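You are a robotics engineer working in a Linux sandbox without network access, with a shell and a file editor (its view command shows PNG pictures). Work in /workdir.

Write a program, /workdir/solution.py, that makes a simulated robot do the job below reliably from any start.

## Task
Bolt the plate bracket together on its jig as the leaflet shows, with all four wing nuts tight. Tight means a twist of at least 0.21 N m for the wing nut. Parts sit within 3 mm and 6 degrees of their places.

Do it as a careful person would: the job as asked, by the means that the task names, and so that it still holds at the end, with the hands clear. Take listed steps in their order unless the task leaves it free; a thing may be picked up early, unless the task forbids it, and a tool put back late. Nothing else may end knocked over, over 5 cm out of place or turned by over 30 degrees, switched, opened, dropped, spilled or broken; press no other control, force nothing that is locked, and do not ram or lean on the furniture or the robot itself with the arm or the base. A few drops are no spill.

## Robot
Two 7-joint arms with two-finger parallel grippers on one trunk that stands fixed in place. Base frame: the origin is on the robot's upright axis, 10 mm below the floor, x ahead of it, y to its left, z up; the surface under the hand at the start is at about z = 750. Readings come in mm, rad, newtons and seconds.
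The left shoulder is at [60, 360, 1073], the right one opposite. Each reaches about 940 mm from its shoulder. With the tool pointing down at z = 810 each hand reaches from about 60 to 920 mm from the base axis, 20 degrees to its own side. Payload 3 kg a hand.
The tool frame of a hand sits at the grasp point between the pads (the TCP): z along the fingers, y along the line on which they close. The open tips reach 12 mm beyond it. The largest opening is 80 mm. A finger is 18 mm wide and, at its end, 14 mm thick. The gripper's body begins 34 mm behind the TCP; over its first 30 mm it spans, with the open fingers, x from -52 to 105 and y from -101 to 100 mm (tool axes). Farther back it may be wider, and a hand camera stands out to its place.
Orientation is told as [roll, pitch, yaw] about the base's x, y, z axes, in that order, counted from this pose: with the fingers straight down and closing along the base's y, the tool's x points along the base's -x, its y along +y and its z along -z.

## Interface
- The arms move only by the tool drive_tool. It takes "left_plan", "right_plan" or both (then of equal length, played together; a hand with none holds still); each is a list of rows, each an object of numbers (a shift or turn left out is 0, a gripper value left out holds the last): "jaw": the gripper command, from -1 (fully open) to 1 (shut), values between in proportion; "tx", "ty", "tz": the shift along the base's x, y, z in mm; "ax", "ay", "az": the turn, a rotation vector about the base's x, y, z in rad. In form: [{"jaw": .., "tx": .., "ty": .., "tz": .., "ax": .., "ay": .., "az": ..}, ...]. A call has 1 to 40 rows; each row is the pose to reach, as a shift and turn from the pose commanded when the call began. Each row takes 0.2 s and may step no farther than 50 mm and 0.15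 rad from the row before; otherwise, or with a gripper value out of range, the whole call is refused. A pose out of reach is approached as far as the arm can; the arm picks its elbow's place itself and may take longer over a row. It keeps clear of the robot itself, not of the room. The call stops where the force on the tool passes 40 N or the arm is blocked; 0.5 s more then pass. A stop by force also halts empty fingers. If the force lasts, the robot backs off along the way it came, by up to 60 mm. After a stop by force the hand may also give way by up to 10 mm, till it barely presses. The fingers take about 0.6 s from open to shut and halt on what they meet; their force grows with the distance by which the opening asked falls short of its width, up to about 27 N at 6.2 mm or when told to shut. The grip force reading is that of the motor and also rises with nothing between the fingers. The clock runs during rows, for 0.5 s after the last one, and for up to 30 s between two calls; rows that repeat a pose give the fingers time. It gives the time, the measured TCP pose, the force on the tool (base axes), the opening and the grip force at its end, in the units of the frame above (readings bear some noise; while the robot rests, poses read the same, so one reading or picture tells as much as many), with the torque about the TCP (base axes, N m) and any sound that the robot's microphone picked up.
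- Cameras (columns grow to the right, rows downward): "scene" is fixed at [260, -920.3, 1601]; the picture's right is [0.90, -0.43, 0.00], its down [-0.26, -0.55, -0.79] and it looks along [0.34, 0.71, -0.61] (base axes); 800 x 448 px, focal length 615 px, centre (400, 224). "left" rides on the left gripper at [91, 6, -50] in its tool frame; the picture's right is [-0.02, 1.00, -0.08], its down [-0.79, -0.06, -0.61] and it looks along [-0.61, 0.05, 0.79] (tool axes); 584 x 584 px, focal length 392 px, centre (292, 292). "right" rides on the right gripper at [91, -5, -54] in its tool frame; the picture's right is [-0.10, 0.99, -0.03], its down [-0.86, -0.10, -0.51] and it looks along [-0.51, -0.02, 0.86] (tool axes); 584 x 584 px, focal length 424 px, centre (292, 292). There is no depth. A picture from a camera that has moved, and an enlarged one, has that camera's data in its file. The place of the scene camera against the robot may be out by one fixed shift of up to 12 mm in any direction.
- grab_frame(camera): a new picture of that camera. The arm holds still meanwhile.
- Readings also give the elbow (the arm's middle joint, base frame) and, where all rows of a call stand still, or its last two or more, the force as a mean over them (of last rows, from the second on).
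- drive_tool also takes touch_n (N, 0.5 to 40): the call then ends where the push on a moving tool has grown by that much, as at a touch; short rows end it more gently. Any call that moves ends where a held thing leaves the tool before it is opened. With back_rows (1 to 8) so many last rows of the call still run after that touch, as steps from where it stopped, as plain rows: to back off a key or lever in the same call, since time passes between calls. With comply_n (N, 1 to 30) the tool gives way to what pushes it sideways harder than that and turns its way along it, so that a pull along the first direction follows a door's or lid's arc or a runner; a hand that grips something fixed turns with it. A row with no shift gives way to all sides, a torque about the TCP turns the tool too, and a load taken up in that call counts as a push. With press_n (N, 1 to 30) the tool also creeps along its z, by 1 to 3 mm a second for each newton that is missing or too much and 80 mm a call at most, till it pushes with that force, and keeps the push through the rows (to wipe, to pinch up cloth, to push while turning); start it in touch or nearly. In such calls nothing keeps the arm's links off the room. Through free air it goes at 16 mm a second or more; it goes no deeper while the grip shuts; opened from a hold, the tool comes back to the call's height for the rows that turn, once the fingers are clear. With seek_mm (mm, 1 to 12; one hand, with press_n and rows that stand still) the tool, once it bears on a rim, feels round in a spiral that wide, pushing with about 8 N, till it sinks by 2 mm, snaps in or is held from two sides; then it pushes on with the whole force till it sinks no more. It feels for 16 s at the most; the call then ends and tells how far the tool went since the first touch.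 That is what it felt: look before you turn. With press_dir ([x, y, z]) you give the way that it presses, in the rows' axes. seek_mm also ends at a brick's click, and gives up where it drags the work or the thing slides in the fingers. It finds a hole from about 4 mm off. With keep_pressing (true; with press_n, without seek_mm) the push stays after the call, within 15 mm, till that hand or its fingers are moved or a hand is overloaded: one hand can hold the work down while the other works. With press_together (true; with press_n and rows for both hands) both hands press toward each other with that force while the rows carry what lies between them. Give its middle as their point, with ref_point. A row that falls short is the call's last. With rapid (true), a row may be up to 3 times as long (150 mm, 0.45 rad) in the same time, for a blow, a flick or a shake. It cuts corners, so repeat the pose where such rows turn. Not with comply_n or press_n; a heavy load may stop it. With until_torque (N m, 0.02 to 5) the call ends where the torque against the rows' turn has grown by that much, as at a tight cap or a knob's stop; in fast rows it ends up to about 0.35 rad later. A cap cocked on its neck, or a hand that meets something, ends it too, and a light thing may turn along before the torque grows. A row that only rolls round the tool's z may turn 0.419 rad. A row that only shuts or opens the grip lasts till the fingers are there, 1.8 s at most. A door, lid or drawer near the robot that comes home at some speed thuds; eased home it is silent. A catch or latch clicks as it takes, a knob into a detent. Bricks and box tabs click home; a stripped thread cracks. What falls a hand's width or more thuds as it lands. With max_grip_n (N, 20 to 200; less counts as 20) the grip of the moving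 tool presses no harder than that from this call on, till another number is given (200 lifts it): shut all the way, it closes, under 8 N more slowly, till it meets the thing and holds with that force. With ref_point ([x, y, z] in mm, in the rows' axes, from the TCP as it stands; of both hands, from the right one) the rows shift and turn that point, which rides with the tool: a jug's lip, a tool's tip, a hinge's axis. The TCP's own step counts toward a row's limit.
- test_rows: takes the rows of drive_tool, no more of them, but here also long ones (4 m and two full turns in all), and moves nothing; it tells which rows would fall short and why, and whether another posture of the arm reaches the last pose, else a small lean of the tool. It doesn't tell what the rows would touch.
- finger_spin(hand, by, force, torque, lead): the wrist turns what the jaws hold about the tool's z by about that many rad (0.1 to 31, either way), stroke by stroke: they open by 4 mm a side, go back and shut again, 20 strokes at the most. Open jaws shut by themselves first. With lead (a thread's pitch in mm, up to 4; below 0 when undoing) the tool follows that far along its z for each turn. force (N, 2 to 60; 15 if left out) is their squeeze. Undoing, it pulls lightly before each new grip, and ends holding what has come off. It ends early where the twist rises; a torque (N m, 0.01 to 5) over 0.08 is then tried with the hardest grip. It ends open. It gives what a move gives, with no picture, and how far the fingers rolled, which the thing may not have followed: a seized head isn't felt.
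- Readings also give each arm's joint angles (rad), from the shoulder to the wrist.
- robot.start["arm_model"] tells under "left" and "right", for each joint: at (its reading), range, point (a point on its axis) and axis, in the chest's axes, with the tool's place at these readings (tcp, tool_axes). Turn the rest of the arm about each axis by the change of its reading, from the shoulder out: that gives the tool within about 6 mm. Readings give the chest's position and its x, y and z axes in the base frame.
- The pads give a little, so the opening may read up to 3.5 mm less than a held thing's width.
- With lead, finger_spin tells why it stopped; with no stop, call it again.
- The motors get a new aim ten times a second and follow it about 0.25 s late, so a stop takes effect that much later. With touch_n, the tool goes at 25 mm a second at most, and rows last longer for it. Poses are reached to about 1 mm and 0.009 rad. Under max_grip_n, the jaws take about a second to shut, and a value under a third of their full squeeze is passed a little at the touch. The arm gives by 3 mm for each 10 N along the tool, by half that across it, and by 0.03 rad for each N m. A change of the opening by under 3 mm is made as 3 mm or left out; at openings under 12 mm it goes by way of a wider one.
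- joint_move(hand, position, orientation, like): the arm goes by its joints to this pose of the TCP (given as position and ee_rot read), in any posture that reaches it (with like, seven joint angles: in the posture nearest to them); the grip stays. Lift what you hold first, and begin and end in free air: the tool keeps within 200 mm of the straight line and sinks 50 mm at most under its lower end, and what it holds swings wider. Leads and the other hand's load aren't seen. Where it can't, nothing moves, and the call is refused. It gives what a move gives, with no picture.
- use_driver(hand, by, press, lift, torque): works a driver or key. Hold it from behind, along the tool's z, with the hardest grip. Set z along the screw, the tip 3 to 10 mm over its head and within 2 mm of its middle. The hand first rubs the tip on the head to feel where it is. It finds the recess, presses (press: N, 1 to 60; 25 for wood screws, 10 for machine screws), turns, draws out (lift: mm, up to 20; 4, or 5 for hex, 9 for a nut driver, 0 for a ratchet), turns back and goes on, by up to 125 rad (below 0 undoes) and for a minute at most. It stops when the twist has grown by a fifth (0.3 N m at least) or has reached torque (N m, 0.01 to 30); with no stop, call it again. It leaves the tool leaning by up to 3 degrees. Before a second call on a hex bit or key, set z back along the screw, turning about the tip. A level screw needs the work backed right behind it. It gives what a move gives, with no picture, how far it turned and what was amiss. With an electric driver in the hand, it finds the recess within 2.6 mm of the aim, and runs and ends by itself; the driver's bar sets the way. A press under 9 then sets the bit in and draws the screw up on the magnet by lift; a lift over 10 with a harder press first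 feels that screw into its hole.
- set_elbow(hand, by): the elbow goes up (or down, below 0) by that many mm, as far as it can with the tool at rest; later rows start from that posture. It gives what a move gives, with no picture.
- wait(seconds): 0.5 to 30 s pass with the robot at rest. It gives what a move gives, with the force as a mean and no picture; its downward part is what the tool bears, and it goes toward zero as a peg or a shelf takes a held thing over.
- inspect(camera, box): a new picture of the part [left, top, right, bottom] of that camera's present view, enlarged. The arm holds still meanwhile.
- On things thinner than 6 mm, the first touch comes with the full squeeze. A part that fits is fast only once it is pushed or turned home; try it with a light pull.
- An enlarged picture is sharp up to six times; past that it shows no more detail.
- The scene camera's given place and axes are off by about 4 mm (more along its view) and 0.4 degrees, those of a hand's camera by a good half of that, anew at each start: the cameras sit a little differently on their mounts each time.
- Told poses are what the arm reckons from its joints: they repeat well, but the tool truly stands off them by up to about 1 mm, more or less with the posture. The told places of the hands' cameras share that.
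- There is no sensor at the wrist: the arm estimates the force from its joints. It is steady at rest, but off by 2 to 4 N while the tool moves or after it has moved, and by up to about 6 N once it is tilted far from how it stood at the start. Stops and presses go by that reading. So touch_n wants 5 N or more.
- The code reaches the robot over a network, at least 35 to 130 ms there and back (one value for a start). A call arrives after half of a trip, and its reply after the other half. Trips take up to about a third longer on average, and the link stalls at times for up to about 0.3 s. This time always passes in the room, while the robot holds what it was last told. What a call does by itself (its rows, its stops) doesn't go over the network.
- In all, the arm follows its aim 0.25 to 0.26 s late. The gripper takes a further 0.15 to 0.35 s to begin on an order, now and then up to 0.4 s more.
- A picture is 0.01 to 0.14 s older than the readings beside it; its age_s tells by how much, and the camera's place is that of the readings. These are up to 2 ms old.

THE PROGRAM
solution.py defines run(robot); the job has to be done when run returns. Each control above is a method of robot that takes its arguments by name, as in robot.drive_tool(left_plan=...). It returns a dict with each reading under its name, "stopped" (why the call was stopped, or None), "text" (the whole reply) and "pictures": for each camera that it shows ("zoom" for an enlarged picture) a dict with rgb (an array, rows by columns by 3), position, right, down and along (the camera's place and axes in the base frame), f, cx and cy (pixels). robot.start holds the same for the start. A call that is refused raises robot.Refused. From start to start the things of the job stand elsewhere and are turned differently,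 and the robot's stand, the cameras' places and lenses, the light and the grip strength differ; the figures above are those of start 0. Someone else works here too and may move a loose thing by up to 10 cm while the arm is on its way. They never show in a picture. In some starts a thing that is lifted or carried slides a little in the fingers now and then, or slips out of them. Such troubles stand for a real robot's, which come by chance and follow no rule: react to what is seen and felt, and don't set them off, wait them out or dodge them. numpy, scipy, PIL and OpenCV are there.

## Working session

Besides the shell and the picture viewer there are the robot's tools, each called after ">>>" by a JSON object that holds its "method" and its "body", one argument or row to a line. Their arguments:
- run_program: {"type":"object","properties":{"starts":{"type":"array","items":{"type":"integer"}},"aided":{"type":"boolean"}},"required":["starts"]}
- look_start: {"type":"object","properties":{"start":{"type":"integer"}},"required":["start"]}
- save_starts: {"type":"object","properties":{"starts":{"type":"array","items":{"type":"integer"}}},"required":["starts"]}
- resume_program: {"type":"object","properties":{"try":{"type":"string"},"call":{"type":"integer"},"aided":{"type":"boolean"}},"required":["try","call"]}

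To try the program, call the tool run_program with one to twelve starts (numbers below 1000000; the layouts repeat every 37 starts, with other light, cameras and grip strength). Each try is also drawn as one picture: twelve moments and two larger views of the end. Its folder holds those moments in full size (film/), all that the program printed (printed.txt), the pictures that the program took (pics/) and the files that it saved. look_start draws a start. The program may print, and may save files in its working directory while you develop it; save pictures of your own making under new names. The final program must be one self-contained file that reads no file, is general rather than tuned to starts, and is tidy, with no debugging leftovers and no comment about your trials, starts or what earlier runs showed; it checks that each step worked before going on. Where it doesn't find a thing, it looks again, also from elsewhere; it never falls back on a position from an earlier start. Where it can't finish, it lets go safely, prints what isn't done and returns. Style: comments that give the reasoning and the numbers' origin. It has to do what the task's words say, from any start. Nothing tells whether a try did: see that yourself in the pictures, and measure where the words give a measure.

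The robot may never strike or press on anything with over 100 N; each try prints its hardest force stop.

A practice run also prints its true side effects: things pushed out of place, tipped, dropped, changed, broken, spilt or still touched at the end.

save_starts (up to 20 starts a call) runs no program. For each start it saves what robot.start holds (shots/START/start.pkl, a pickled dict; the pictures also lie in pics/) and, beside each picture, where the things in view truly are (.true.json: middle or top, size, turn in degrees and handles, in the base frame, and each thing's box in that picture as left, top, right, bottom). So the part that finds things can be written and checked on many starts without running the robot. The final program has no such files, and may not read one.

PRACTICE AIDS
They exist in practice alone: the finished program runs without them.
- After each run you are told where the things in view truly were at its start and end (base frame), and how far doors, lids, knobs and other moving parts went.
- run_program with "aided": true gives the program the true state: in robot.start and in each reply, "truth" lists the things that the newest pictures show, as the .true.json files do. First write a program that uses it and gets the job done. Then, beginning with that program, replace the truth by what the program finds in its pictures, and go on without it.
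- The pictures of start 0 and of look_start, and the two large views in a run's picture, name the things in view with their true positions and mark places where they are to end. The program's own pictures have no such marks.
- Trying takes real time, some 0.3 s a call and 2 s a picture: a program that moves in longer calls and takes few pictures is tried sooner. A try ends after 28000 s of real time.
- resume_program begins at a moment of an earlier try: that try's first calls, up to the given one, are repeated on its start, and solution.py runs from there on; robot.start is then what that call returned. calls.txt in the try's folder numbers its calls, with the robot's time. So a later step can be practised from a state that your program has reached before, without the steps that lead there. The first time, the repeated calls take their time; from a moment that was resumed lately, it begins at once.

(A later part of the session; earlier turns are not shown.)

```bash
cd /workdir && ls -la . src runs | head -100 && cat build.sh extra.py && wc -l src/*
```

```text
.:
total 212
drwxr-xr-x  8 agent agent  4096 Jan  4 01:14 .
drwxr-xr-x 22 root  root   4096 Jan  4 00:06 ..
-rwxr-xr-x  1 agent agent   548 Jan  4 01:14 build.sh
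-rw-r--r--  1 agent agent  2262 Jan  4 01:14 dev.py
-rw-r--r--  1 agent agent   669 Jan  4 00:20 e1.py
-rw-r--r--  1 agent agent  1393 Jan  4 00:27 e2.py
-rw-r--r--  1 agent agent  2049 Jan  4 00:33 e3.py
-rw-r--r--  1 agent agent  3686 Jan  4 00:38 e4.py
-rw-r--r--  1 agent agent  4210 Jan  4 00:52 e5.py
-rw-r--r--  1 agent agent  1773 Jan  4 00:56 e6.py
-rw-r--r--  1 agent agent  4332 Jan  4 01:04 e7.py
-rw-r--r--  1 agent agent    32 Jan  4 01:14 extra.py
-rw-r--r--  1 agent agent  3229 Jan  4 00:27 lib0.py
-rw-r--r--  1 agent agent  1604 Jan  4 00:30 m1.py
-rw-r--r--  1 agent agent   599 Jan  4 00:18 mont.py
-rw-r--r--  1 agent agent   491 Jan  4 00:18 ortho.py
drwxr-xr-x  2 agent agent  4096 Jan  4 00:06 pics
drwxr-xr-x 17 agent agent  4096 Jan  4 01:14 runs
drwxr-xr-x 30 agent agent  4096 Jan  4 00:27 shots
-rw-r--r--  1 agent agent 80881 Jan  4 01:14 solution.py
drwxr-xr-x  2 agent agent  4096 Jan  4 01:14 src
drwxr-xr-x  3 agent agent  4096 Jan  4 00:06 start0
-rw-r--r--  1 agent agent   771 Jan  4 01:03 t1.py
-rw-r--r--  1 agent agent   269 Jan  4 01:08 t2.py
-rw-r--r--  1 agent agent  1475 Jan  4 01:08 t3.py
-rw-r--r--  1 agent agent  1722 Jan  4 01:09 t4.py
drwxr-xr-x  2 agent agent  4096 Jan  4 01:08 tmp
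-rw-r--r--  1 agent agent  1899 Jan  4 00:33 x0.py
-rw-r--r--  1 agent agent  2276 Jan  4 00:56 x1.py
-rw-r--r--  1 agent agent  5940 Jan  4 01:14 zdebug.py

runs:
total 76
drwxr-xr-x 17 agent agent  4096 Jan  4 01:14 .
drwxr-xr-x  8 agent agent  4096 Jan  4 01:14 ..
drwxr-xr-x  4 agent agent  4096 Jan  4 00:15 001_start0
drwxr-xr-x  4 agent agent  4096 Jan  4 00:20 003_start0
drwxr-xr-x  4 agent agent  4096 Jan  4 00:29 005_start19
drwxr-xr-x  4 agent agent  4096 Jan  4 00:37 006_start19
drwxr-xr-x  4 agent agent  4096 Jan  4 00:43 007_start19
drwxr-xr-x  4 agent agent  4096 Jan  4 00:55 008_start19
drwxr-xr-x  4 agent agent  4096 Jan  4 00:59 009_start19
drwxr-xr-x  4 agent agent  4096 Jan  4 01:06 010_start0
drwxr-xr-x  4 agent agent  4096 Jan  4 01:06 010_start13
drwxr-xr-x  4 agent agent  4096 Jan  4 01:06 010_start2
drwxr-xr-x  4 agent agent  4096 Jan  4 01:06 010_start3
drwxr-xr-x  4 agent agent  4096 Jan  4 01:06 010_start7
drwxr-xr-x  4 agent agent  4096 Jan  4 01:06 010_start8
drwxr-xr-x  4 agent agent 12288 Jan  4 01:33 011_start19
drwxr-xr-x  4 agent agent  4096 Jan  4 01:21 011_start3

src:
total 104
drwxr-xr-x 2 agent agent  4096 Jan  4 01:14 .
drwxr-xr-x 8 agent agent  4096 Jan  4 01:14 ..
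-rw-r--r-- 1 agent agent  1974 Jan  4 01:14 a_base.py
-rw-r--r-- 1 agent agent  4222 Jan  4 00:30 b_shape.py
-rw-r--r-- 1 agent agent  4911 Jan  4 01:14 c_kit.py
-rw-r--r-- 1 agent agent 12428 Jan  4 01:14 d_view.py
-rw-r--r-- 1 agent agent  8199 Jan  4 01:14 e_arm.py
-rw-r--r-- 1 agent agent  7153 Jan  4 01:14 f_bench.py
-rw-r--r-- 1 agent agent 10679 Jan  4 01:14 g_plan.py
-rw-r--r-- 1 agent agent 13191 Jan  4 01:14 h_look.py
-rw-r--r-- 1 agent agent 12152 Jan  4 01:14 i_job.py
#!/bin/bash
# build.sh [final | TRY CALL] ; extra.py is appended to development builds
cd /workdir
if [ "$1" = final ]; then cat src/[a-y]_*.py > solution.py; else
cat src/[a-y]_*.py zdebug.py extra.py > solution.py
if [ -n "$1" ]; then python3 - $1 $2 >> solution.py <<'P'
import sys,pickle,zlib,base64
s=pickle.load(open(f'/workdir/runs/{sys.argv[1]}/states.pkl','rb'))[0][int(sys.argv[2])];s['call']=int(sys.argv[2])
print('D.state=%r'%base64.b64encode(zlib.compress(pickle.dumps(s))))
P
fi; fi
python3 -c "import solution" && wc -l solution.py
D.stop=lambda j,k,s: D.sim>1100
   83 src/a_base.py
   83 src/b_shape.py
  108 src/c_kit.py
  245 src/d_view.py
  151 src/e_arm.py
  129 src/f_bench.py
  191 src/g_plan.py
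  234 src/h_look.py
  243 src/i_job.py
 1467 total
```

```bash
cd /workdir && cat src/a_base.py src/b_shape.py src/c_kit.py
```

```text
import collections
import copy
import functools
import itertools

import cv2
import numpy as np
from scipy.optimize import least_squares
from scipy.spatial.transform import Rotation

# ---------------------------------------------------------------------------
# Poses: 4x4 matrices in the base frame, mm and rad.
# ---------------------------------------------------------------------------

UP = np.array([0.0, 0.0, 1.0])
DEG = np.pi / 180


def shift(x, y=None, z=None):
    pose = np.eye(4)
    pose[:3, 3] = x if y is None else (x, y, z)
    return pose


def turn(x, y=None, z=None):
    pose = np.eye(4)
    pose[:3, :3] = cv2.Rodrigues(np.array(x if y is None else (x, y, z), float))[0]
    return pose


def inverse(pose):
    back = np.eye(4)
    back[:3, :3] = pose[:3, :3].T
    back[:3, 3] = -pose[:3, :3].T @ pose[:3, 3]
    return back


def apply(pose, points):
    return np.asarray(points, float) @ pose[:3, :3].T + pose[:3, 3]


def rotvec(pose):
    return Rotation.from_matrix(pose[:3, :3]).as_rotvec()


def placed(pose, point):
    """The pose's orientation at another point."""
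    pose = pose.copy()
    pose[:3, 3] = point
    return pose


def about(point, rotation):
    """The motion that turns things about a point."""
    return shift(point) @ rotation @ shift(-np.asarray(point))


def unit(vector):
    return vector / np.maximum(np.linalg.norm(vector, axis=-1, keepdims=True), 1e-9)


def wrap(angle, period=2 * np.pi):
    return (angle + period / 2) % period - period / 2


def heading(vector):
    return np.arctan2(vector[1], vector[0])


def tilt(pose):
    return np.arccos(np.clip(pose[2, 2], -1, 1))


def aligning(a, b):
    """The shortest turn that takes direction a to direction b."""
    axis = np.cross(a, b)
    return turn(unit(axis) * np.arctan2(np.linalg.norm(axis), np.dot(a, b)))


DOWN = turn(0, np.pi, 0)  # fingers straight down, hand camera on the robot's side
YAWS = [turn(0, 0, k * 15 * DEG) for k in range(24)]


# ---------------------------------------------------------------------------
# Shapes: unions of convex solids, with the edges that a camera can see.
# ---------------------------------------------------------------------------

def ring(radius, z, corners=24, x=0.0, y=0.0):
    angles = np.arange(corners) * 2 * np.pi / corners
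    return np.c_[x + radius * np.cos(angles), y + radius * np.sin(angles), np.full(corners, z)]


def oblong(half_x, half_y, z, radius=0.0, x=0.0, y=0.0):
    """A rectangle, its corners rounded by the radius."""
    points = []
    for quarter, (sx, sy) in enumerate(((1, 1), (-1, 1), (-1, -1), (1, -1))):
        for angle in (quarter + np.linspace(0, 1, 5 if radius else 1)) * np.pi / 2:
            points.append((x + sx * (half_x - radius) + radius * np.cos(angle),
                           y + sy * (half_y - radius) + radius * np.sin(angle), z))
    return np.array(points)


def prism(outline, height):
    return outline, outline + height * UP


def block(xs, ys, zs):
    return prism(oblong(np.ptp(xs) / 2, np.ptp(ys) / 2, min(zs), 0, np.mean(xs), np.mean(ys)), np.ptp(zs))


class Shape:
    """Solids are pairs of outlines joined corner by corner. Rims are outlines
    drawn on a face (the mouths of holes), each with that face's normal."""

    def __init__(self, solids, rims=(), spacing=0.8):
        self.solids = solids
        self.planes = []
        edges = []
        for low, high in solids:
            middle = (low.mean(0) + high.mean(0)) / 2
            low_next, high_next = np.roll(low, -1, 0), np.roll(high, -1, 0)
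            sides = unit(np.cross(low_next - low, high - low))
            sides *= np.sign(np.sum(sides * (low - middle), 1))[:, None]
            cap = unit(np.cross(low, low_next).sum(0))
            cap *= np.sign(cap @ (high[0] - middle))
            self.planes.append((np.vstack([sides, cap, -cap]),
                                np.r_[np.sum(sides * low, 1), cap @ high[0], -cap @ low[0]]))
            for i, side in enumerate(sides):
                edges += [(low[i], low_next[i], side, -cap), (high[i], high_next[i], side, cap),
                          (low[i], high[i], side, sides[i - 1])]
        for outline, normal in rims:
            edges += [(a, b, normal, np.zeros(3)) for a, b in zip(outline, np.roll(outline, -1, 0))]
        samples = []
        for a, b, one, other in edges:
            count = max(1, round(np.linalg.norm(b - a) / spacing))
            samples += [(a + (b - a) * (k + 0.5) / count, unit(b - a), one, other) for k in range(count)]
        self.points, self.tangents, self.one, self.other = np.array(samples).transpose(1, 0, 2)
        self.sharp = np.sum(self.one * self.other, 1) < np.cos(40 * DEG)
        self.corners = np.vstack([np.vstack(solid) for solid in solids])
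        self.middle = (self.corners.min(0) + self.corners.max(0)) / 2
        self.radius = np.linalg.norm(self.corners - self.middle, axis=1).max()

    def hides(self, points, eye):
        """Which points have a solid between them and the eye (all in the shape's frame)."""
        hidden = np.zeros(len(points), bool)
        for normals, offsets in self.planes:
            room = offsets - 0.03 - points @ normals.T  # shrunk, so that no edge hides itself
            rate = (eye - points) @ normals.T
            crossing = room / np.where(np.abs(rate) < 1e-9, 1e-9, rate)
            hidden |= np.where(rate < 0, crossing, 0).max(1) < np.where(rate < 0, 1, crossing).min(1)
        return hidden

    def distance(self, points):
        """A lower bound of each point's distance from the shape; below 0 inside."""
        return np.min([(points @ normals.T - offsets).max(1) for normals, offsets in self.planes], 0)

    def edges(self, pose, eye):
        """Points and tangents of the outline and the creases seen from the eye."""
        eye = apply(inverse(pose), eye)
        one = np.sum((eye - self.points) * self.one, 1) > 0
        other = np.sum((eye - self.points) * self.other, 1) > 0
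        seen = np.flatnonzero((one ^ other) | (self.sharp & one & other))
        seen = seen[~self.hides(self.points[seen], eye)]
        return apply(pose, self.points[seen]), self.tangents[seen] @ pose[:3, :3].T


# ---------------------------------------------------------------------------
# The kit, measured in close-up pictures. A part's frame has its origin in the
# middle of its foot and z up as it is assembled. The board's frame lies on the
# board's top under the middle of the jig, y along the row of sockets.
# ---------------------------------------------------------------------------

HEX = 1 / np.sqrt(3)  # a hexagon's corner radius for each mm across its flats
STATIONS = (-90.0, -30.0, 30.0, 90.0)  # sockets along the jig, holes along the plates
TABLE = -9.0
TABLE_EDGE = -258.0
JIG_TOP = 10.0
SOCKET_TOP = 21.6
SOCKET_FLOOR = 17.8
REST_TOP = 14.0
PEG_TOP = 9.7
BOLT_LENGTH = 38.8
PEGS = [shift(-86, -170 - 58 * k, 0) for k in range(4)]
WOOD_RINGS = [shift(55, -170 - 58 * k, 0) for k in range(4)]
RESTS = ([shift(-136, y, 0) for y in (-60, 60)]
         + [shift(x, y, 0) @ turn(0, 0, np.pi / 2) for x in (-100, 20) for y in (200, 310)])
SLOT_RIMS = [oblong(2.5, 15, 3, 2.4, x, y) for x in (-17, 17) for y in (-60, 60)]
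WING = np.array([(4, 1.1), (10.9, 3.3), (16.1, 11.1), (15.3, 14.8), (13.4, 16.5), (9.1, 15.9), (4, 6.1)])


def tube(radius, bore, height):
    """The solid and the two rims of a bored cylinder."""
    return [prism(ring(radius, 0), height)], [(ring(bore, 0), -UP), (ring(bore, height), UP)]


def sheet(thickness, slots):
    holes = [ring(3.6, thickness, 24, 0, y) for y in STATIONS]
    return Shape([prism(oblong(28, 104, 0, 9), thickness)], [(rim, UP) for rim in holes + slots], 2.0)


def wing_nut():
    hub, rims = tube(6.5, 3.25, 8.0)
    wings = [tuple(np.c_[side * WING[:, 0], np.full(len(WING), y), WING[:, 1]] for y in (-1.27, 1.27))
             for side in (1, -1)]
    return Shape(hub + wings, rims)


def bolt_end(length):
    """The chamfered end of a bolt's shank, as far as it stands out."""
    chamfer = BOLT_LENGTH - 1.0
    return [(ring(3, BOLT_LENGTH - length), ring(3, chamfer)), (ring(3, chamfer), ring(2, BOLT_LENGTH))]


def leaflet():
    """A card that leans back, with the frame and the dark panel that are printed on it."""
    lean = turn(0, -60 * DEG, 0)
    drawn = [oblong(133, 205, 0, 0, 141), oblong(34, 92.5, 0, 0, 46, -102.5)]
    return Shape([tuple(apply(lean, face) for face in block((0, 305), (-214, 214), (-1, 0)))],
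                 [(apply(lean, outline), lean[:3, 2]) for outline in drawn], 6)


BOARD = Shape([block((-225, 104), (-389, 389), (TABLE, 0))], [(oblong(9, 60, 0, 0, -210.5), UP)], 2)
JIG = Shape([block((-45, 45), (-120, 120), (0, JIG_TOP))]
            + [prism(ring(10.4, JIG_TOP, 24, 0, y), SOCKET_TOP - JIG_TOP) for y in STATIONS], spacing=4)
SOCKET = Shape([prism(ring(10.4, JIG_TOP), SOCKET_TOP - JIG_TOP)], [(ring(10.6 * HEX, SOCKET_TOP, 6), UP)], 0.6)
WOOD_RING = Shape(*tube(11, 6.5, 5))
PEG = Shape([prism(ring(5.3, 0), PEG_TOP), prism(ring(2.3, PEG_TOP), 2)])
REST = Shape([block((-24, 24), (-5, 5), (0, REST_TOP))])
LEAFLET = leaflet()
SLOTS = Shape([prism(rim, 0.01) for rim in SLOT_RIMS], spacing=2)
BOLT_TIP = Shape(bolt_end(6), spacing=0.4)


class Kind:
    """A kind of part: how many there are, in how many turns about its axis it looks the
    same (24 for round), and how it can lie on its side, as (tilt, roll) in degrees."""

    def __init__(self, name, shape, count, fold, lying=()):
        self.name, self.shape, self.count, self.fold = name, shape, count, fold
        self.height = shape.corners[:, 2].max()
        attitudes = YAWS[:24 // fold] + [yaw @ turn(0, lean * DEG, 0) @ turn(0, 0, roll * DEG)
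                                         for yaw in YAWS for lean, roll in lying]
        self.rests = [self.resting(attitude) for attitude in attitudes]

    def resting(self, attitude):
        """The pose with its middle over the origin and its lowest point on z = 0."""
        pose = placed(attitude, 0) @ shift(-self.shape.middle)
        return shift(0, 0, -apply(pose, self.shape.corners)[:, 2].min()) @ pose


BOLT = Kind("bolt", Shape([prism(ring(10 * HEX, 0, 6), 3.9)] + bolt_end(BOLT_LENGTH - 3.9)), 4, 6, [(93.4, 30)])
PLATE = Kind("plate", sheet(3, SLOT_RIMS), 2, 2)
LINER = Kind("liner", sheet(5, []), 1, 2)
SPACER = Kind("spacer", Shape(*tube(9, 3.5, 16)), 4, 24, [(90, 0)])
WASHER = Kind("washer", Shape(*tube(9, 3.3, 1.6)), 4, 24)
NUT = Kind("wing nut", wing_nut(), 4, 2, [(90, 73), (90, 90), (90, 107)])  # it rolls till a wing touches
SHEETS, SMALL_PARTS = (PLATE, LINER), (BOLT, SPACER, WASHER, NUT)


class Part:
    def __init__(self, kind, pose, support):
        self.kind, self.shape, self.pose, self.support = kind, kind.shape, pose, support
        self.staged = False  # set down by the robot where it is easy to take
        self.failed_grips = []

    @property
    def middle(self):
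        return apply(self.pose, self.shape.middle)

    @property
    def upright(self):
        return tilt(self.pose) < 25 * DEG or self.kind in (PLATE, LINER, WASHER)
```

```bash
cd /workdir && cat src/d_view.py src/e_arm.py
```

```text
# ---------------------------------------------------------------------------
# Seeing. Colours and light change and bright metal mirrors its surroundings,
# so things are found by their edges: those are crisp, while shadows and the
# wood's grain are soft.
# ---------------------------------------------------------------------------

def crisp_gradients(image):
    """Colour gradients along columns and rows, less their smooth part."""
    band = cv2.GaussianBlur(image, (0, 0), 1.0) - cv2.GaussianBlur(image, (0, 0), 4.0)
    return cv2.Sobel(band, -1, 1, 0, scale=1 / 8), cv2.Sobel(band, -1, 0, 1, scale=1 / 8)


def sample(image, pixels):
    pixels = (pixels - 0.5).astype(np.float32)  # a pixel's middle is half a pixel in
    return cv2.remap(image, pixels[..., 0], pixels[..., 1], cv2.INTER_LINEAR, borderMode=cv2.BORDER_REPLICATE)


def camera_pose(picture):
    left, _, right = np.linalg.svd(np.c_[picture["right"], picture["down"], picture["along"]])
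    pose = shift(picture["position"])
    pose[:3, :3] = left @ right
    return pose


class View:
    """A picture, its camera's pose and the (shape, pose) pairs known to block it."""

    def __init__(self, picture, correction=np.eye(4), screens=()):
        self.rgb = picture["rgb"]
        self.focal = picture["f"]
        self.centre = np.array([picture["cx"], picture["cy"]])
        self.pose = camera_pose(picture) @ correction
        self.screens = list(screens)

    @property
    def eye(self):
        return self.pose[:3, 3]

    def gradients(self):
        """Scaled so that 1 is a faint edge: three times the picture's grain."""
        across, down = crisp_gradients(self.rgb.astype(np.float32))
        grain = np.percentile(np.sqrt((across ** 2 + down ** 2).sum(2))[::3, ::3], 40)
        return np.array([across, down]) / max(3 * grain, 0.8)

    def edge_pixels(self):
        """A mask of thin edges, and the direction across the edge at each pixel."""
        across, down = self.gradients
        xx, yy, xy = (across * across).sum(2), (down * down).sum(2), (across * down).sum(2)
        strength, angle = np.sqrt(xx + yy), np.arctan2(2 * xy, xx - yy) / 2
        thin = cv2.Canny(*[(100 * strength * part).astype(np.int16) for part in (np.cos(angle), np.sin(angle))],
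                         100, 160, L2gradient=True)
        return (thin > 0) & (strength > 0.3 * cv2.dilate(strength, np.ones((11, 11), np.uint8))), angle

    @property
    def strong_edges(self):
        """Edges without the ragged rims of shadows, which are under 6 grey levels a pixel."""
        return self.edge_pixels[0] & (np.square(self.gradients).sum((0, 3)) > 2.5 ** 2)

    def edge_distances(self):
        """For each of 12 directions, the distance (px) to the nearest edge that runs so."""
        edges, angle = self.edge_pixels
        return np.array([cv2.distanceTransform(
            (~(edges & (np.abs(wrap(angle - k * np.pi / 12, np.pi)) < 20 * DEG))).astype(np.uint8), cv2.DIST_L2, 3)
            for k in range(12)])

    def seen_from(self, frame):
        """The same picture, with its poses counted from another frame."""
        view = copy.copy(self)
        view.pose = inverse(frame) @ self.pose
        view.screens = [(shape, inverse(frame) @ pose) for shape, pose in self.screens]
        return view

    def project(self, points):
        local = apply(inverse(self.pose), points)
        return self.centre + self.focal * local[..., :2] / np.maximum(local[..., 2:], 1)

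    def fill(self, mask, shape, pose):
        for solid in shape.solids:
            outline = self.project(apply(pose, np.vstack(solid))).clip(-30000, 30000)
            cv2.fillConvexPoly(mask, cv2.convexHull(outline.astype(np.int32)), 1)

    def frames(self, pixels):
        return np.all((pixels > 4) & (pixels < np.array(self.rgb.shape[1::-1]) - 4), -1)

    def shows(self, points):
        seen = self.frames(self.project(points))
        for shape, pose in self.screens:
            back = inverse(pose)
            seen[seen] = ~shape.hides(apply(back, points[seen]), apply(back, self.eye))
        return seen

    def edge_offsets(self, shape, pose, reach):
        """For each visible edge point of the shape: the direction across the edge
        and across the line of sight, and how far that way (mm, up to the reach)
        the picture has an edge; NaN where it has none."""
        points, tangents = shape.edges(pose, self.eye)
        seen = self.shows(points)
        points, tangents = points[seen], tangents[seen]
        if not len(points):
            return points, tangents, np.zeros(0)
        sideways = unit(np.cross(tangents, points - self.eye))
        pixels = self.project(points)
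        along = unit(self.project(points + 0.1 * tangents) - pixels)
        normals = along[:, ::-1] * (1, -1)
        scale = np.sum((self.project(points + 0.1 * sideways) - pixels) * normals, 1) / 0.1
        span = max(2.0, reach * np.median(np.abs(scale)))
        steps = np.arange(-np.ceil(span) - 1, np.ceil(span) + 2)
        lines = pixels[:, None] + steps[:, None] * normals[:, None]
        across, down = (sample(gradient, lines) for gradient in self.gradients)
        nx, ny = normals.T[:, :, None, None]
        strength = np.linalg.norm(across * nx + down * ny, axis=2)
        askew = np.linalg.norm(across * ny - down * nx, axis=2)[:, 1:-1]
        before, here, after = strength[:, :-2], strength[:, 1:-1], strength[:, 2:]
        # The filter rings: a strong edge has side lobes of a fifth of its height.
        crest = cv2.dilate(strength, np.ones((1, 13), np.uint8))[:, 1:-1]
        peak = (here >= before) & (here > after) & (here > 1) & (here > 1.5 * askew) & (here > 0.3 * crest)
        merit = peak * np.minimum(here, 4) ** 0.5 * np.exp(-(steps[1:-1] / span) ** 2)
        rows, best = np.arange(len(points)), merit.argmax(1)
        before, here, after = before[rows, best], here[rows, best], after[rows, best]
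        found = steps[best + 1] + 0.5 * (before - after) / np.minimum(before - 2 * here + after, -1e-6)
        return points, sideways, np.where(merit[rows, best] > 0, found / scale, np.nan)

    def on_level(self, pixels, z):
        """Where the lines of sight through the pixels meet a height."""
        flat = (np.asarray(pixels, float) - self.centre) / self.focal
        rays = np.concatenate([flat, np.ones_like(flat[..., :1])], -1) @ self.pose[:3, :3].T
        return self.eye + rays * (z - self.eye[2]) / np.minimum(rays[..., 2:], -1e-3)

    def likeness(self, shape, pose, shifts, slack):
        """For each shift of the pose, how near (0 to 1) the shape's edges come to the picture's."""
        points, tangents = shape.edges(pose, self.eye)
        seen = np.flatnonzero(self.shows(points))
        if len(seen) < 0.2 * len(points):
            return np.zeros(len(shifts))
        seen = seen[np.linspace(0, len(seen) - 1, 70).astype(int)]
        points = points[seen]
        along = self.project(points + 0.1 * tangents[seen]) - self.project(points)
        directions = np.round(np.arctan2(along[:, 0], -along[:, 1]) * 12 / np.pi).astype(int) % 12
        local = apply(inverse(self.pose), points).T[:, None] + (shifts @ self.pose[:3, :3]).T[..., None]
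        columns, rows = (np.clip(self.centre[k] + self.focal * local[k] / local[2], 0,
                                 self.rgb.shape[1 - k] - 1).astype(int) for k in (0, 1))
        gaps = self.edge_distances[directions, rows, columns] * self.pixel_size(pose[:3, 3]) / slack
        return np.mean(1 / (1 + gaps ** 2), 1)

    def pixel_size(self, point):
        return np.linalg.norm(point - self.eye) / self.focal

    def support(self, shape, pose):
        """The share of the shape's visible edges that the picture bears out."""
        slack = max(0.22, 0.9 * self.pixel_size(pose[:3, 3]))
        offsets = self.edge_offsets(shape, pose, slack)[2]
        return np.sum(np.abs(offsets) < slack) / max(len(offsets), 20)

    def stray_share(self, shape, pose):
        """The share of the picture's edges within the shape's outline that aren't the shape's."""
        inside = np.zeros(self.rgb.shape[:2], np.uint8)
        self.fill(inside, shape, pose)
        stray = inside.copy()
        for pixel in self.project(shape.edges(pose, self.eye)[0]):
            cv2.circle(stray, pixel.astype(int).tolist(), int(1 + 1 / self.pixel_size(pose[:3, 3])), 0, -1)
        edges = self.strong_edges
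        return stray[edges].sum() / max(1, cv2.dilate(inside, np.ones((5, 5), np.uint8))[edges].sum())


def edge_equations(view, shape, pose, reach):
    """Weighted equations for a small shift and turn of the shape about its middle."""
    points, sideways, offsets = view.edge_offsets(shape, pose, reach)
    found = np.isfinite(offsets)
    points, sideways, offsets = points[found], sideways[found], offsets[found]
    noise = max(reach / 3, 0.5 * view.pixel_size(pose[:3, 3]))
    weights = 1 / np.sqrt(noise ** 2 + offsets ** 2) / 3  # neighbours' errors are alike: 9 count as one
    return points, sideways * weights[:, None], offsets * weights


def fit(views, shape, guess, doubt, reach=2.0):
    """Move the shape's edges onto the pictures' edges. The doubt is that of the guess:
    three shifts and three turns in the base's axes. Gives the pose and its support."""
    pose, moved = guess, np.zeros(6)
    stiffness = np.diag(1 / np.square(doubt))
    for width in np.repeat(np.geomspace(reach, 0.3, 4), 2):
        middle = apply(pose, shape.middle)
        normal, pull = stiffness.copy(), -stiffness @ moved
        for view in views:
            points, sideways, offsets = edge_equations(view, shape, pose, width)
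            rows = np.c_[sideways, np.cross(points - middle, sideways)]
            normal += rows.T @ rows
            pull += rows.T @ offsets
        step = np.linalg.solve(normal, pull)
        moved += step
        pose = shift(step[:3]) @ about(middle, turn(step[3:])) @ pose
    return pose, np.mean([view.support(shape, pose) for view in views])


def grid(reach, step, axes=(0, 1)):
    """Shifts that fill a square, along two of the axes."""
    line = np.arange(-int(reach / step), int(reach / step) + 1) * step
    shifts = np.zeros((len(line) ** 2, 3))
    shifts[:, axes] = list(itertools.product(line, line))
    return shifts


def search(views, shape, guesses, shifts, doubt, slack=1.0, tries=4):
    """The best fit among the guessed poses, each tried at all the shifts."""
    ranked = []
    for guess in guesses:
        likeness = sum(view.likeness(shape, guess, shifts, slack) for view in views)
        ranked.append((likeness.max(), shift(shifts[likeness.argmax()]) @ guess))
    ranked.sort(key=lambda entry: -entry[0])
    return max((fit(views, shape, guess, doubt, 1.5 * slack) for _, guess in ranked[:tries]),
               key=lambda result: result[1])


def tumble(views, shape, pose, doubt):
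    """Fit a part that may lean on something: try attitudes round the best one so far."""
    best = fit(views, shape, pose, doubt)
    while best[1] < 0.7:
        middle = apply(best[0], shape.middle)
        guesses = [about(middle, turn(angles)) @ best[0]
                   for angles in itertools.product(np.linspace(-0.6, 0.6, 5), repeat=3)]
        other = search(views, shape, guesses, grid(4, 1), doubt)
        if other[1] < best[1] + 0.03:
            break
        best = other
    return best


def calibrate(views, shape, sightings):
    """Find the error of a camera's told mount from one landmark's pose as each view has
    it: all lines of sight must meet in one point. Gives the correction and that point."""
    rays = [unit(apply(inverse(view.pose) @ pose, shape.corners.max(0) * UP)) for view, pose in zip(views, sightings)]
    point = np.mean([apply(pose, shape.corners.max(0) * UP) for pose in sightings], 0)

    def misfit(x):
        correction = shift(x[:3]) @ turn(x[3:6])
        misses = [np.cross(ray, apply(inverse(view.pose @ correction), x[6:])) for view, ray in zip(views, rays)]
        # Readings are steady to 0.1 mm; the mount is told to a few mm and 0.25 degrees.
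        return np.r_[np.ravel(misses) / 0.15, x[:3] / 4, x[3:6] / 0.004]

    result = least_squares(misfit, np.r_[np.zeros(6), point], loss="soft_l1", f_scale=2)
    return shift(result.x[:3]) @ turn(result.x[3:6]), result.x[6:], result.fun[:-6] * 0.15


# ---------------------------------------------------------------------------
# An arm and its hand. The hand's solids follow the robot's data sheet.
# ---------------------------------------------------------------------------

def skin(solids, spacing):
    """Points that cover the faces of four-sided solids."""
    points = []
    for low, high in solids:
        counts = [int(np.ceil(np.linalg.norm(corner - low[0]) / spacing)) + 1 for corner in (low[1], low[3], high[0])]
        shares = np.array(list(itertools.product(*[np.linspace(0, 1, count) for count in counts])))
        u, v, w = shares[((shares == 0) | (shares == 1)).any(1)].T[:, :, None]
        points.append(sum(share * (face[0] + u * (face[1] - face[0]) + v * (face[3] - face[0]))
                          for share, face in ((1 - w, low), (w, high))))
    return np.vstack(points)


FINGERTIP = 12.0  # beyond the TCP
PAD = 9.0  # half a finger's width
AIM_STEP = np.array([0.8] * 3 + [0.0087] * 3)  # the smallest shifts and turns that the arm makes
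FINGER = Shape([block((-PAD, PAD), (0, 14), (-6, FINGERTIP)),
                (oblong(11, 6, -36, 0, 0, 21), oblong(10, 4, -6, 0, 0, 11.5))], spacing=50)
FINGER_SKIN = np.vstack([skin(FINGER.solids[:1], 3), skin(FINGER.solids[1:], 5)])
BODY_SKIN = np.vstack([skin([block((-31, 31), (-101, 101), (-100, -34)),  # the gripper's body
                             block((-52, -31), (-18, 18), (-85, -40)),  # its plug
                             block((72, 113), (-26, 26), (-85, -48))], 8),  # the camera
                       skin([block((-48, 48), (-48, 48), (-250, -100))], 16)])  # the wrist


@functools.lru_cache(None)
def finger_skin(opening):
    points = FINGER_SKIN + (0, opening / 2, 0)
    return np.vstack([points, points * (-1, -1, 1)])


class Arm:
    def __init__(self, robot, side):
        self.robot, self.side = robot, side
        self.read(robot.start)
        self.aim = self.pose  # the commanded pose, which the rows count from
        model = robot.start["arm_model"][side]
        self.shoulder = np.add(model["point"][0], robot.start["chest position"])
        self.roll_range = np.sort(np.array(model["range"][6]) * (1 if side == "left" else -1))
        picture = robot.start["pictures"].get(side) or robot.grab_frame(camera=side)["pictures"][side]
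        self.mount = inverse(self.pose) @ camera_pose(picture)
        self.focal, self.picture_size = picture["f"], len(picture["rgb"])
        self.correction = np.eye(4)  # of the camera's told mount
        self.stations = {}  # the sockets' poses as this arm's joints reckon them
        self.load = self.hold = None  # the part in the hand, and its pose in the tool's frame

    def read(self, reply):
        self.pose = shift(reply[self.side + "_position"])
        self.pose[:3, :3] = Rotation.from_euler("xyz", reply[self.side + "_ee_rot"]).as_matrix() @ DOWN[:3, :3]
        self.force = np.array(reply[self.side + "_wrist_force"])
        self.torque = np.array(reply[self.side + "_torque"])
        self.width = reply[self.side + "_width"]
        self.reply = reply
        return reply["stopped"]

    def bearing(self, point):
        return heading(point - self.shoulder)

    def attitude(self, pose):
        """The tool's lean from the vertical (a rotation vector) and its roll about
        its own axis, counted from the arm's bearing as the last joint counts it."""
        lean = aligning(-UP, pose[:3, 2])
        roll = heading(-(inverse(lean) @ pose)[:3, 0]) - self.bearing(pose[:3, 3])
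        return rotvec(lean), wrap(roll - self.roll_range.mean()) + self.roll_range.mean()

    def posed(self, point, lean=(0, 0, 0), roll=0.0):
        return shift(point) @ turn(lean) @ turn(0, 0, self.bearing(point) + roll) @ DOWN

    def strain(self, pose):
        """0 for a pose that the arm takes with ease, about 1 for each joint near its limit,
        infinite beyond. The wrist lies 207 mm behind the TCP and 88 mm beside the tool's
        axis; upper arm and forearm span 719 mm. Close by, the forearm hangs steeply,
        and the wrist can't bend the tool outward past it."""
        along = pose[:3, 2]
        span = pose[:3, 3] - 207 * along - self.shoulder
        stretch = np.linalg.norm(span - 88 * unit(span - (span @ along) * along))
        roll = self.attitude(pose)[1]
        spare_roll = min(roll - self.roll_range[0], self.roll_range[1] - roll)
        outward = np.arcsin(along[:2] @ unit(span[:2]))
        if not 240 < stretch < 712 or spare_roll < 0.25 or outward > np.interp(stretch, (300, 700), (10, 50)) * DEG:
            return np.inf
        return np.interp(stretch, (240, 330, 670, 712), (1, 0, 0, 1)) + np.interp(spare_roll, (0.25, 0.8), (1, 0))

    def effort(self, pose):
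        """The seconds that it takes to get to a pose."""
        return max(np.linalg.norm(pose[:3, 3] - self.aim[:3, 3]) / 200,
                   abs(self.attitude(pose)[1] - self.attitude(self.aim)[1]) / 0.7)

    def drive(self, poses, opening=None, stride=45.0, swing=0.14, rest=0, **options):
        """Go through the poses in rows of at most stride (mm) and swing (rad), then
        stand still for so many rows. Gives why the arm was stopped, or None."""
        path = [self.aim]
        for pose in poses:
            start = path[-1]
            way, angle = pose[:3, 3] - start[:3, 3], rotvec(pose @ inverse(start))
            count = int(max(1, np.ceil(np.linalg.norm(way) / stride), np.ceil(np.linalg.norm(angle) / swing)))
            path += [placed(turn(angle * share) @ start, start[:3, 3] + way * share)
                     for share in np.arange(1, count + 1) / count]
        path = path[1:] + path[-1:] * rest
        for first in range(0, len(path), 40):
            part = path[first:first + 40]
            rows = [dict(zip(("tx", "ty", "tz", "ax", "ay", "az"),
                             np.r_[pose[:3, 3] - self.aim[:3, 3], rotvec(pose @ inverse(self.aim))].tolist()))
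                    for pose in part]
            if opening is not None:
                rows[0]["jaw"] = float(1 - opening / 40)
            stopped = self.read(self.robot.drive_tool(**{self.side + "_plan": rows}, **options))
            self.aim = self.pose if stopped else part[-1]
            if stopped:
                return stopped
        return None

    def error(self, pose):
        return np.r_[pose[:3, 3] - self.pose[:3, 3], rotvec(pose @ inverse(self.pose))]

    def settle_at(self, pose):
        """Come as near to a pose in free air as the arm's steps allow."""
        stopped = self.drive([pose], stride=12, rest=2)
        for _ in range(3):
            steps = np.trunc(self.error(pose) / AIM_STEP + 0.35 * np.sign(self.error(pose))) * AIM_STEP
            if stopped or not steps.any():
                break
            stopped = self.drive([placed(turn(steps[3:]) @ pose, pose[:3, 3] + steps[:3])], rest=2)
            self.aim = self.pose if stopped else pose
        return stopped

    def set_opening(self, opening):
        self.drive([self.aim], opening, rest=2)

    def outline(self):
        """Points of the hand and its load, in the tool's frame."""
        load = [apply(self.hold, self.load.shape.corners)] if self.load else []
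        return np.vstack([BODY_SKIN, finger_skin(round(self.width)), *load])

    def fingers(self):
        return [(FINGER, self.pose @ turn(0, 0, angle) @ shift(0, self.width / 2, 0)) for angle in (0, np.pi)]

    def look(self, points, margin):
        """An enlarged picture of the points with a margin (mm) round them."""
        local = apply(inverse(self.pose @ self.mount @ self.correction), np.atleast_2d(points))
        pixels = self.picture_size / 2 + self.focal * local[:, :2] / local[:, 2:]
        side = np.ptp(pixels, axis=0).max() + 2 * margin * self.focal / local[:, 2].min()
        side = int(np.clip(side, self.picture_size / 6, self.picture_size))  # sharp up to six times
        corner = np.clip((pixels.min(0) + pixels.max(0) - side) / 2, 0, self.picture_size - side).astype(int)
        reply = self.robot.inspect(camera=self.side, box=np.r_[corner, corner + side].tolist())
        return View(reply["pictures"]["zoom"], self.correction, self.fingers())
```

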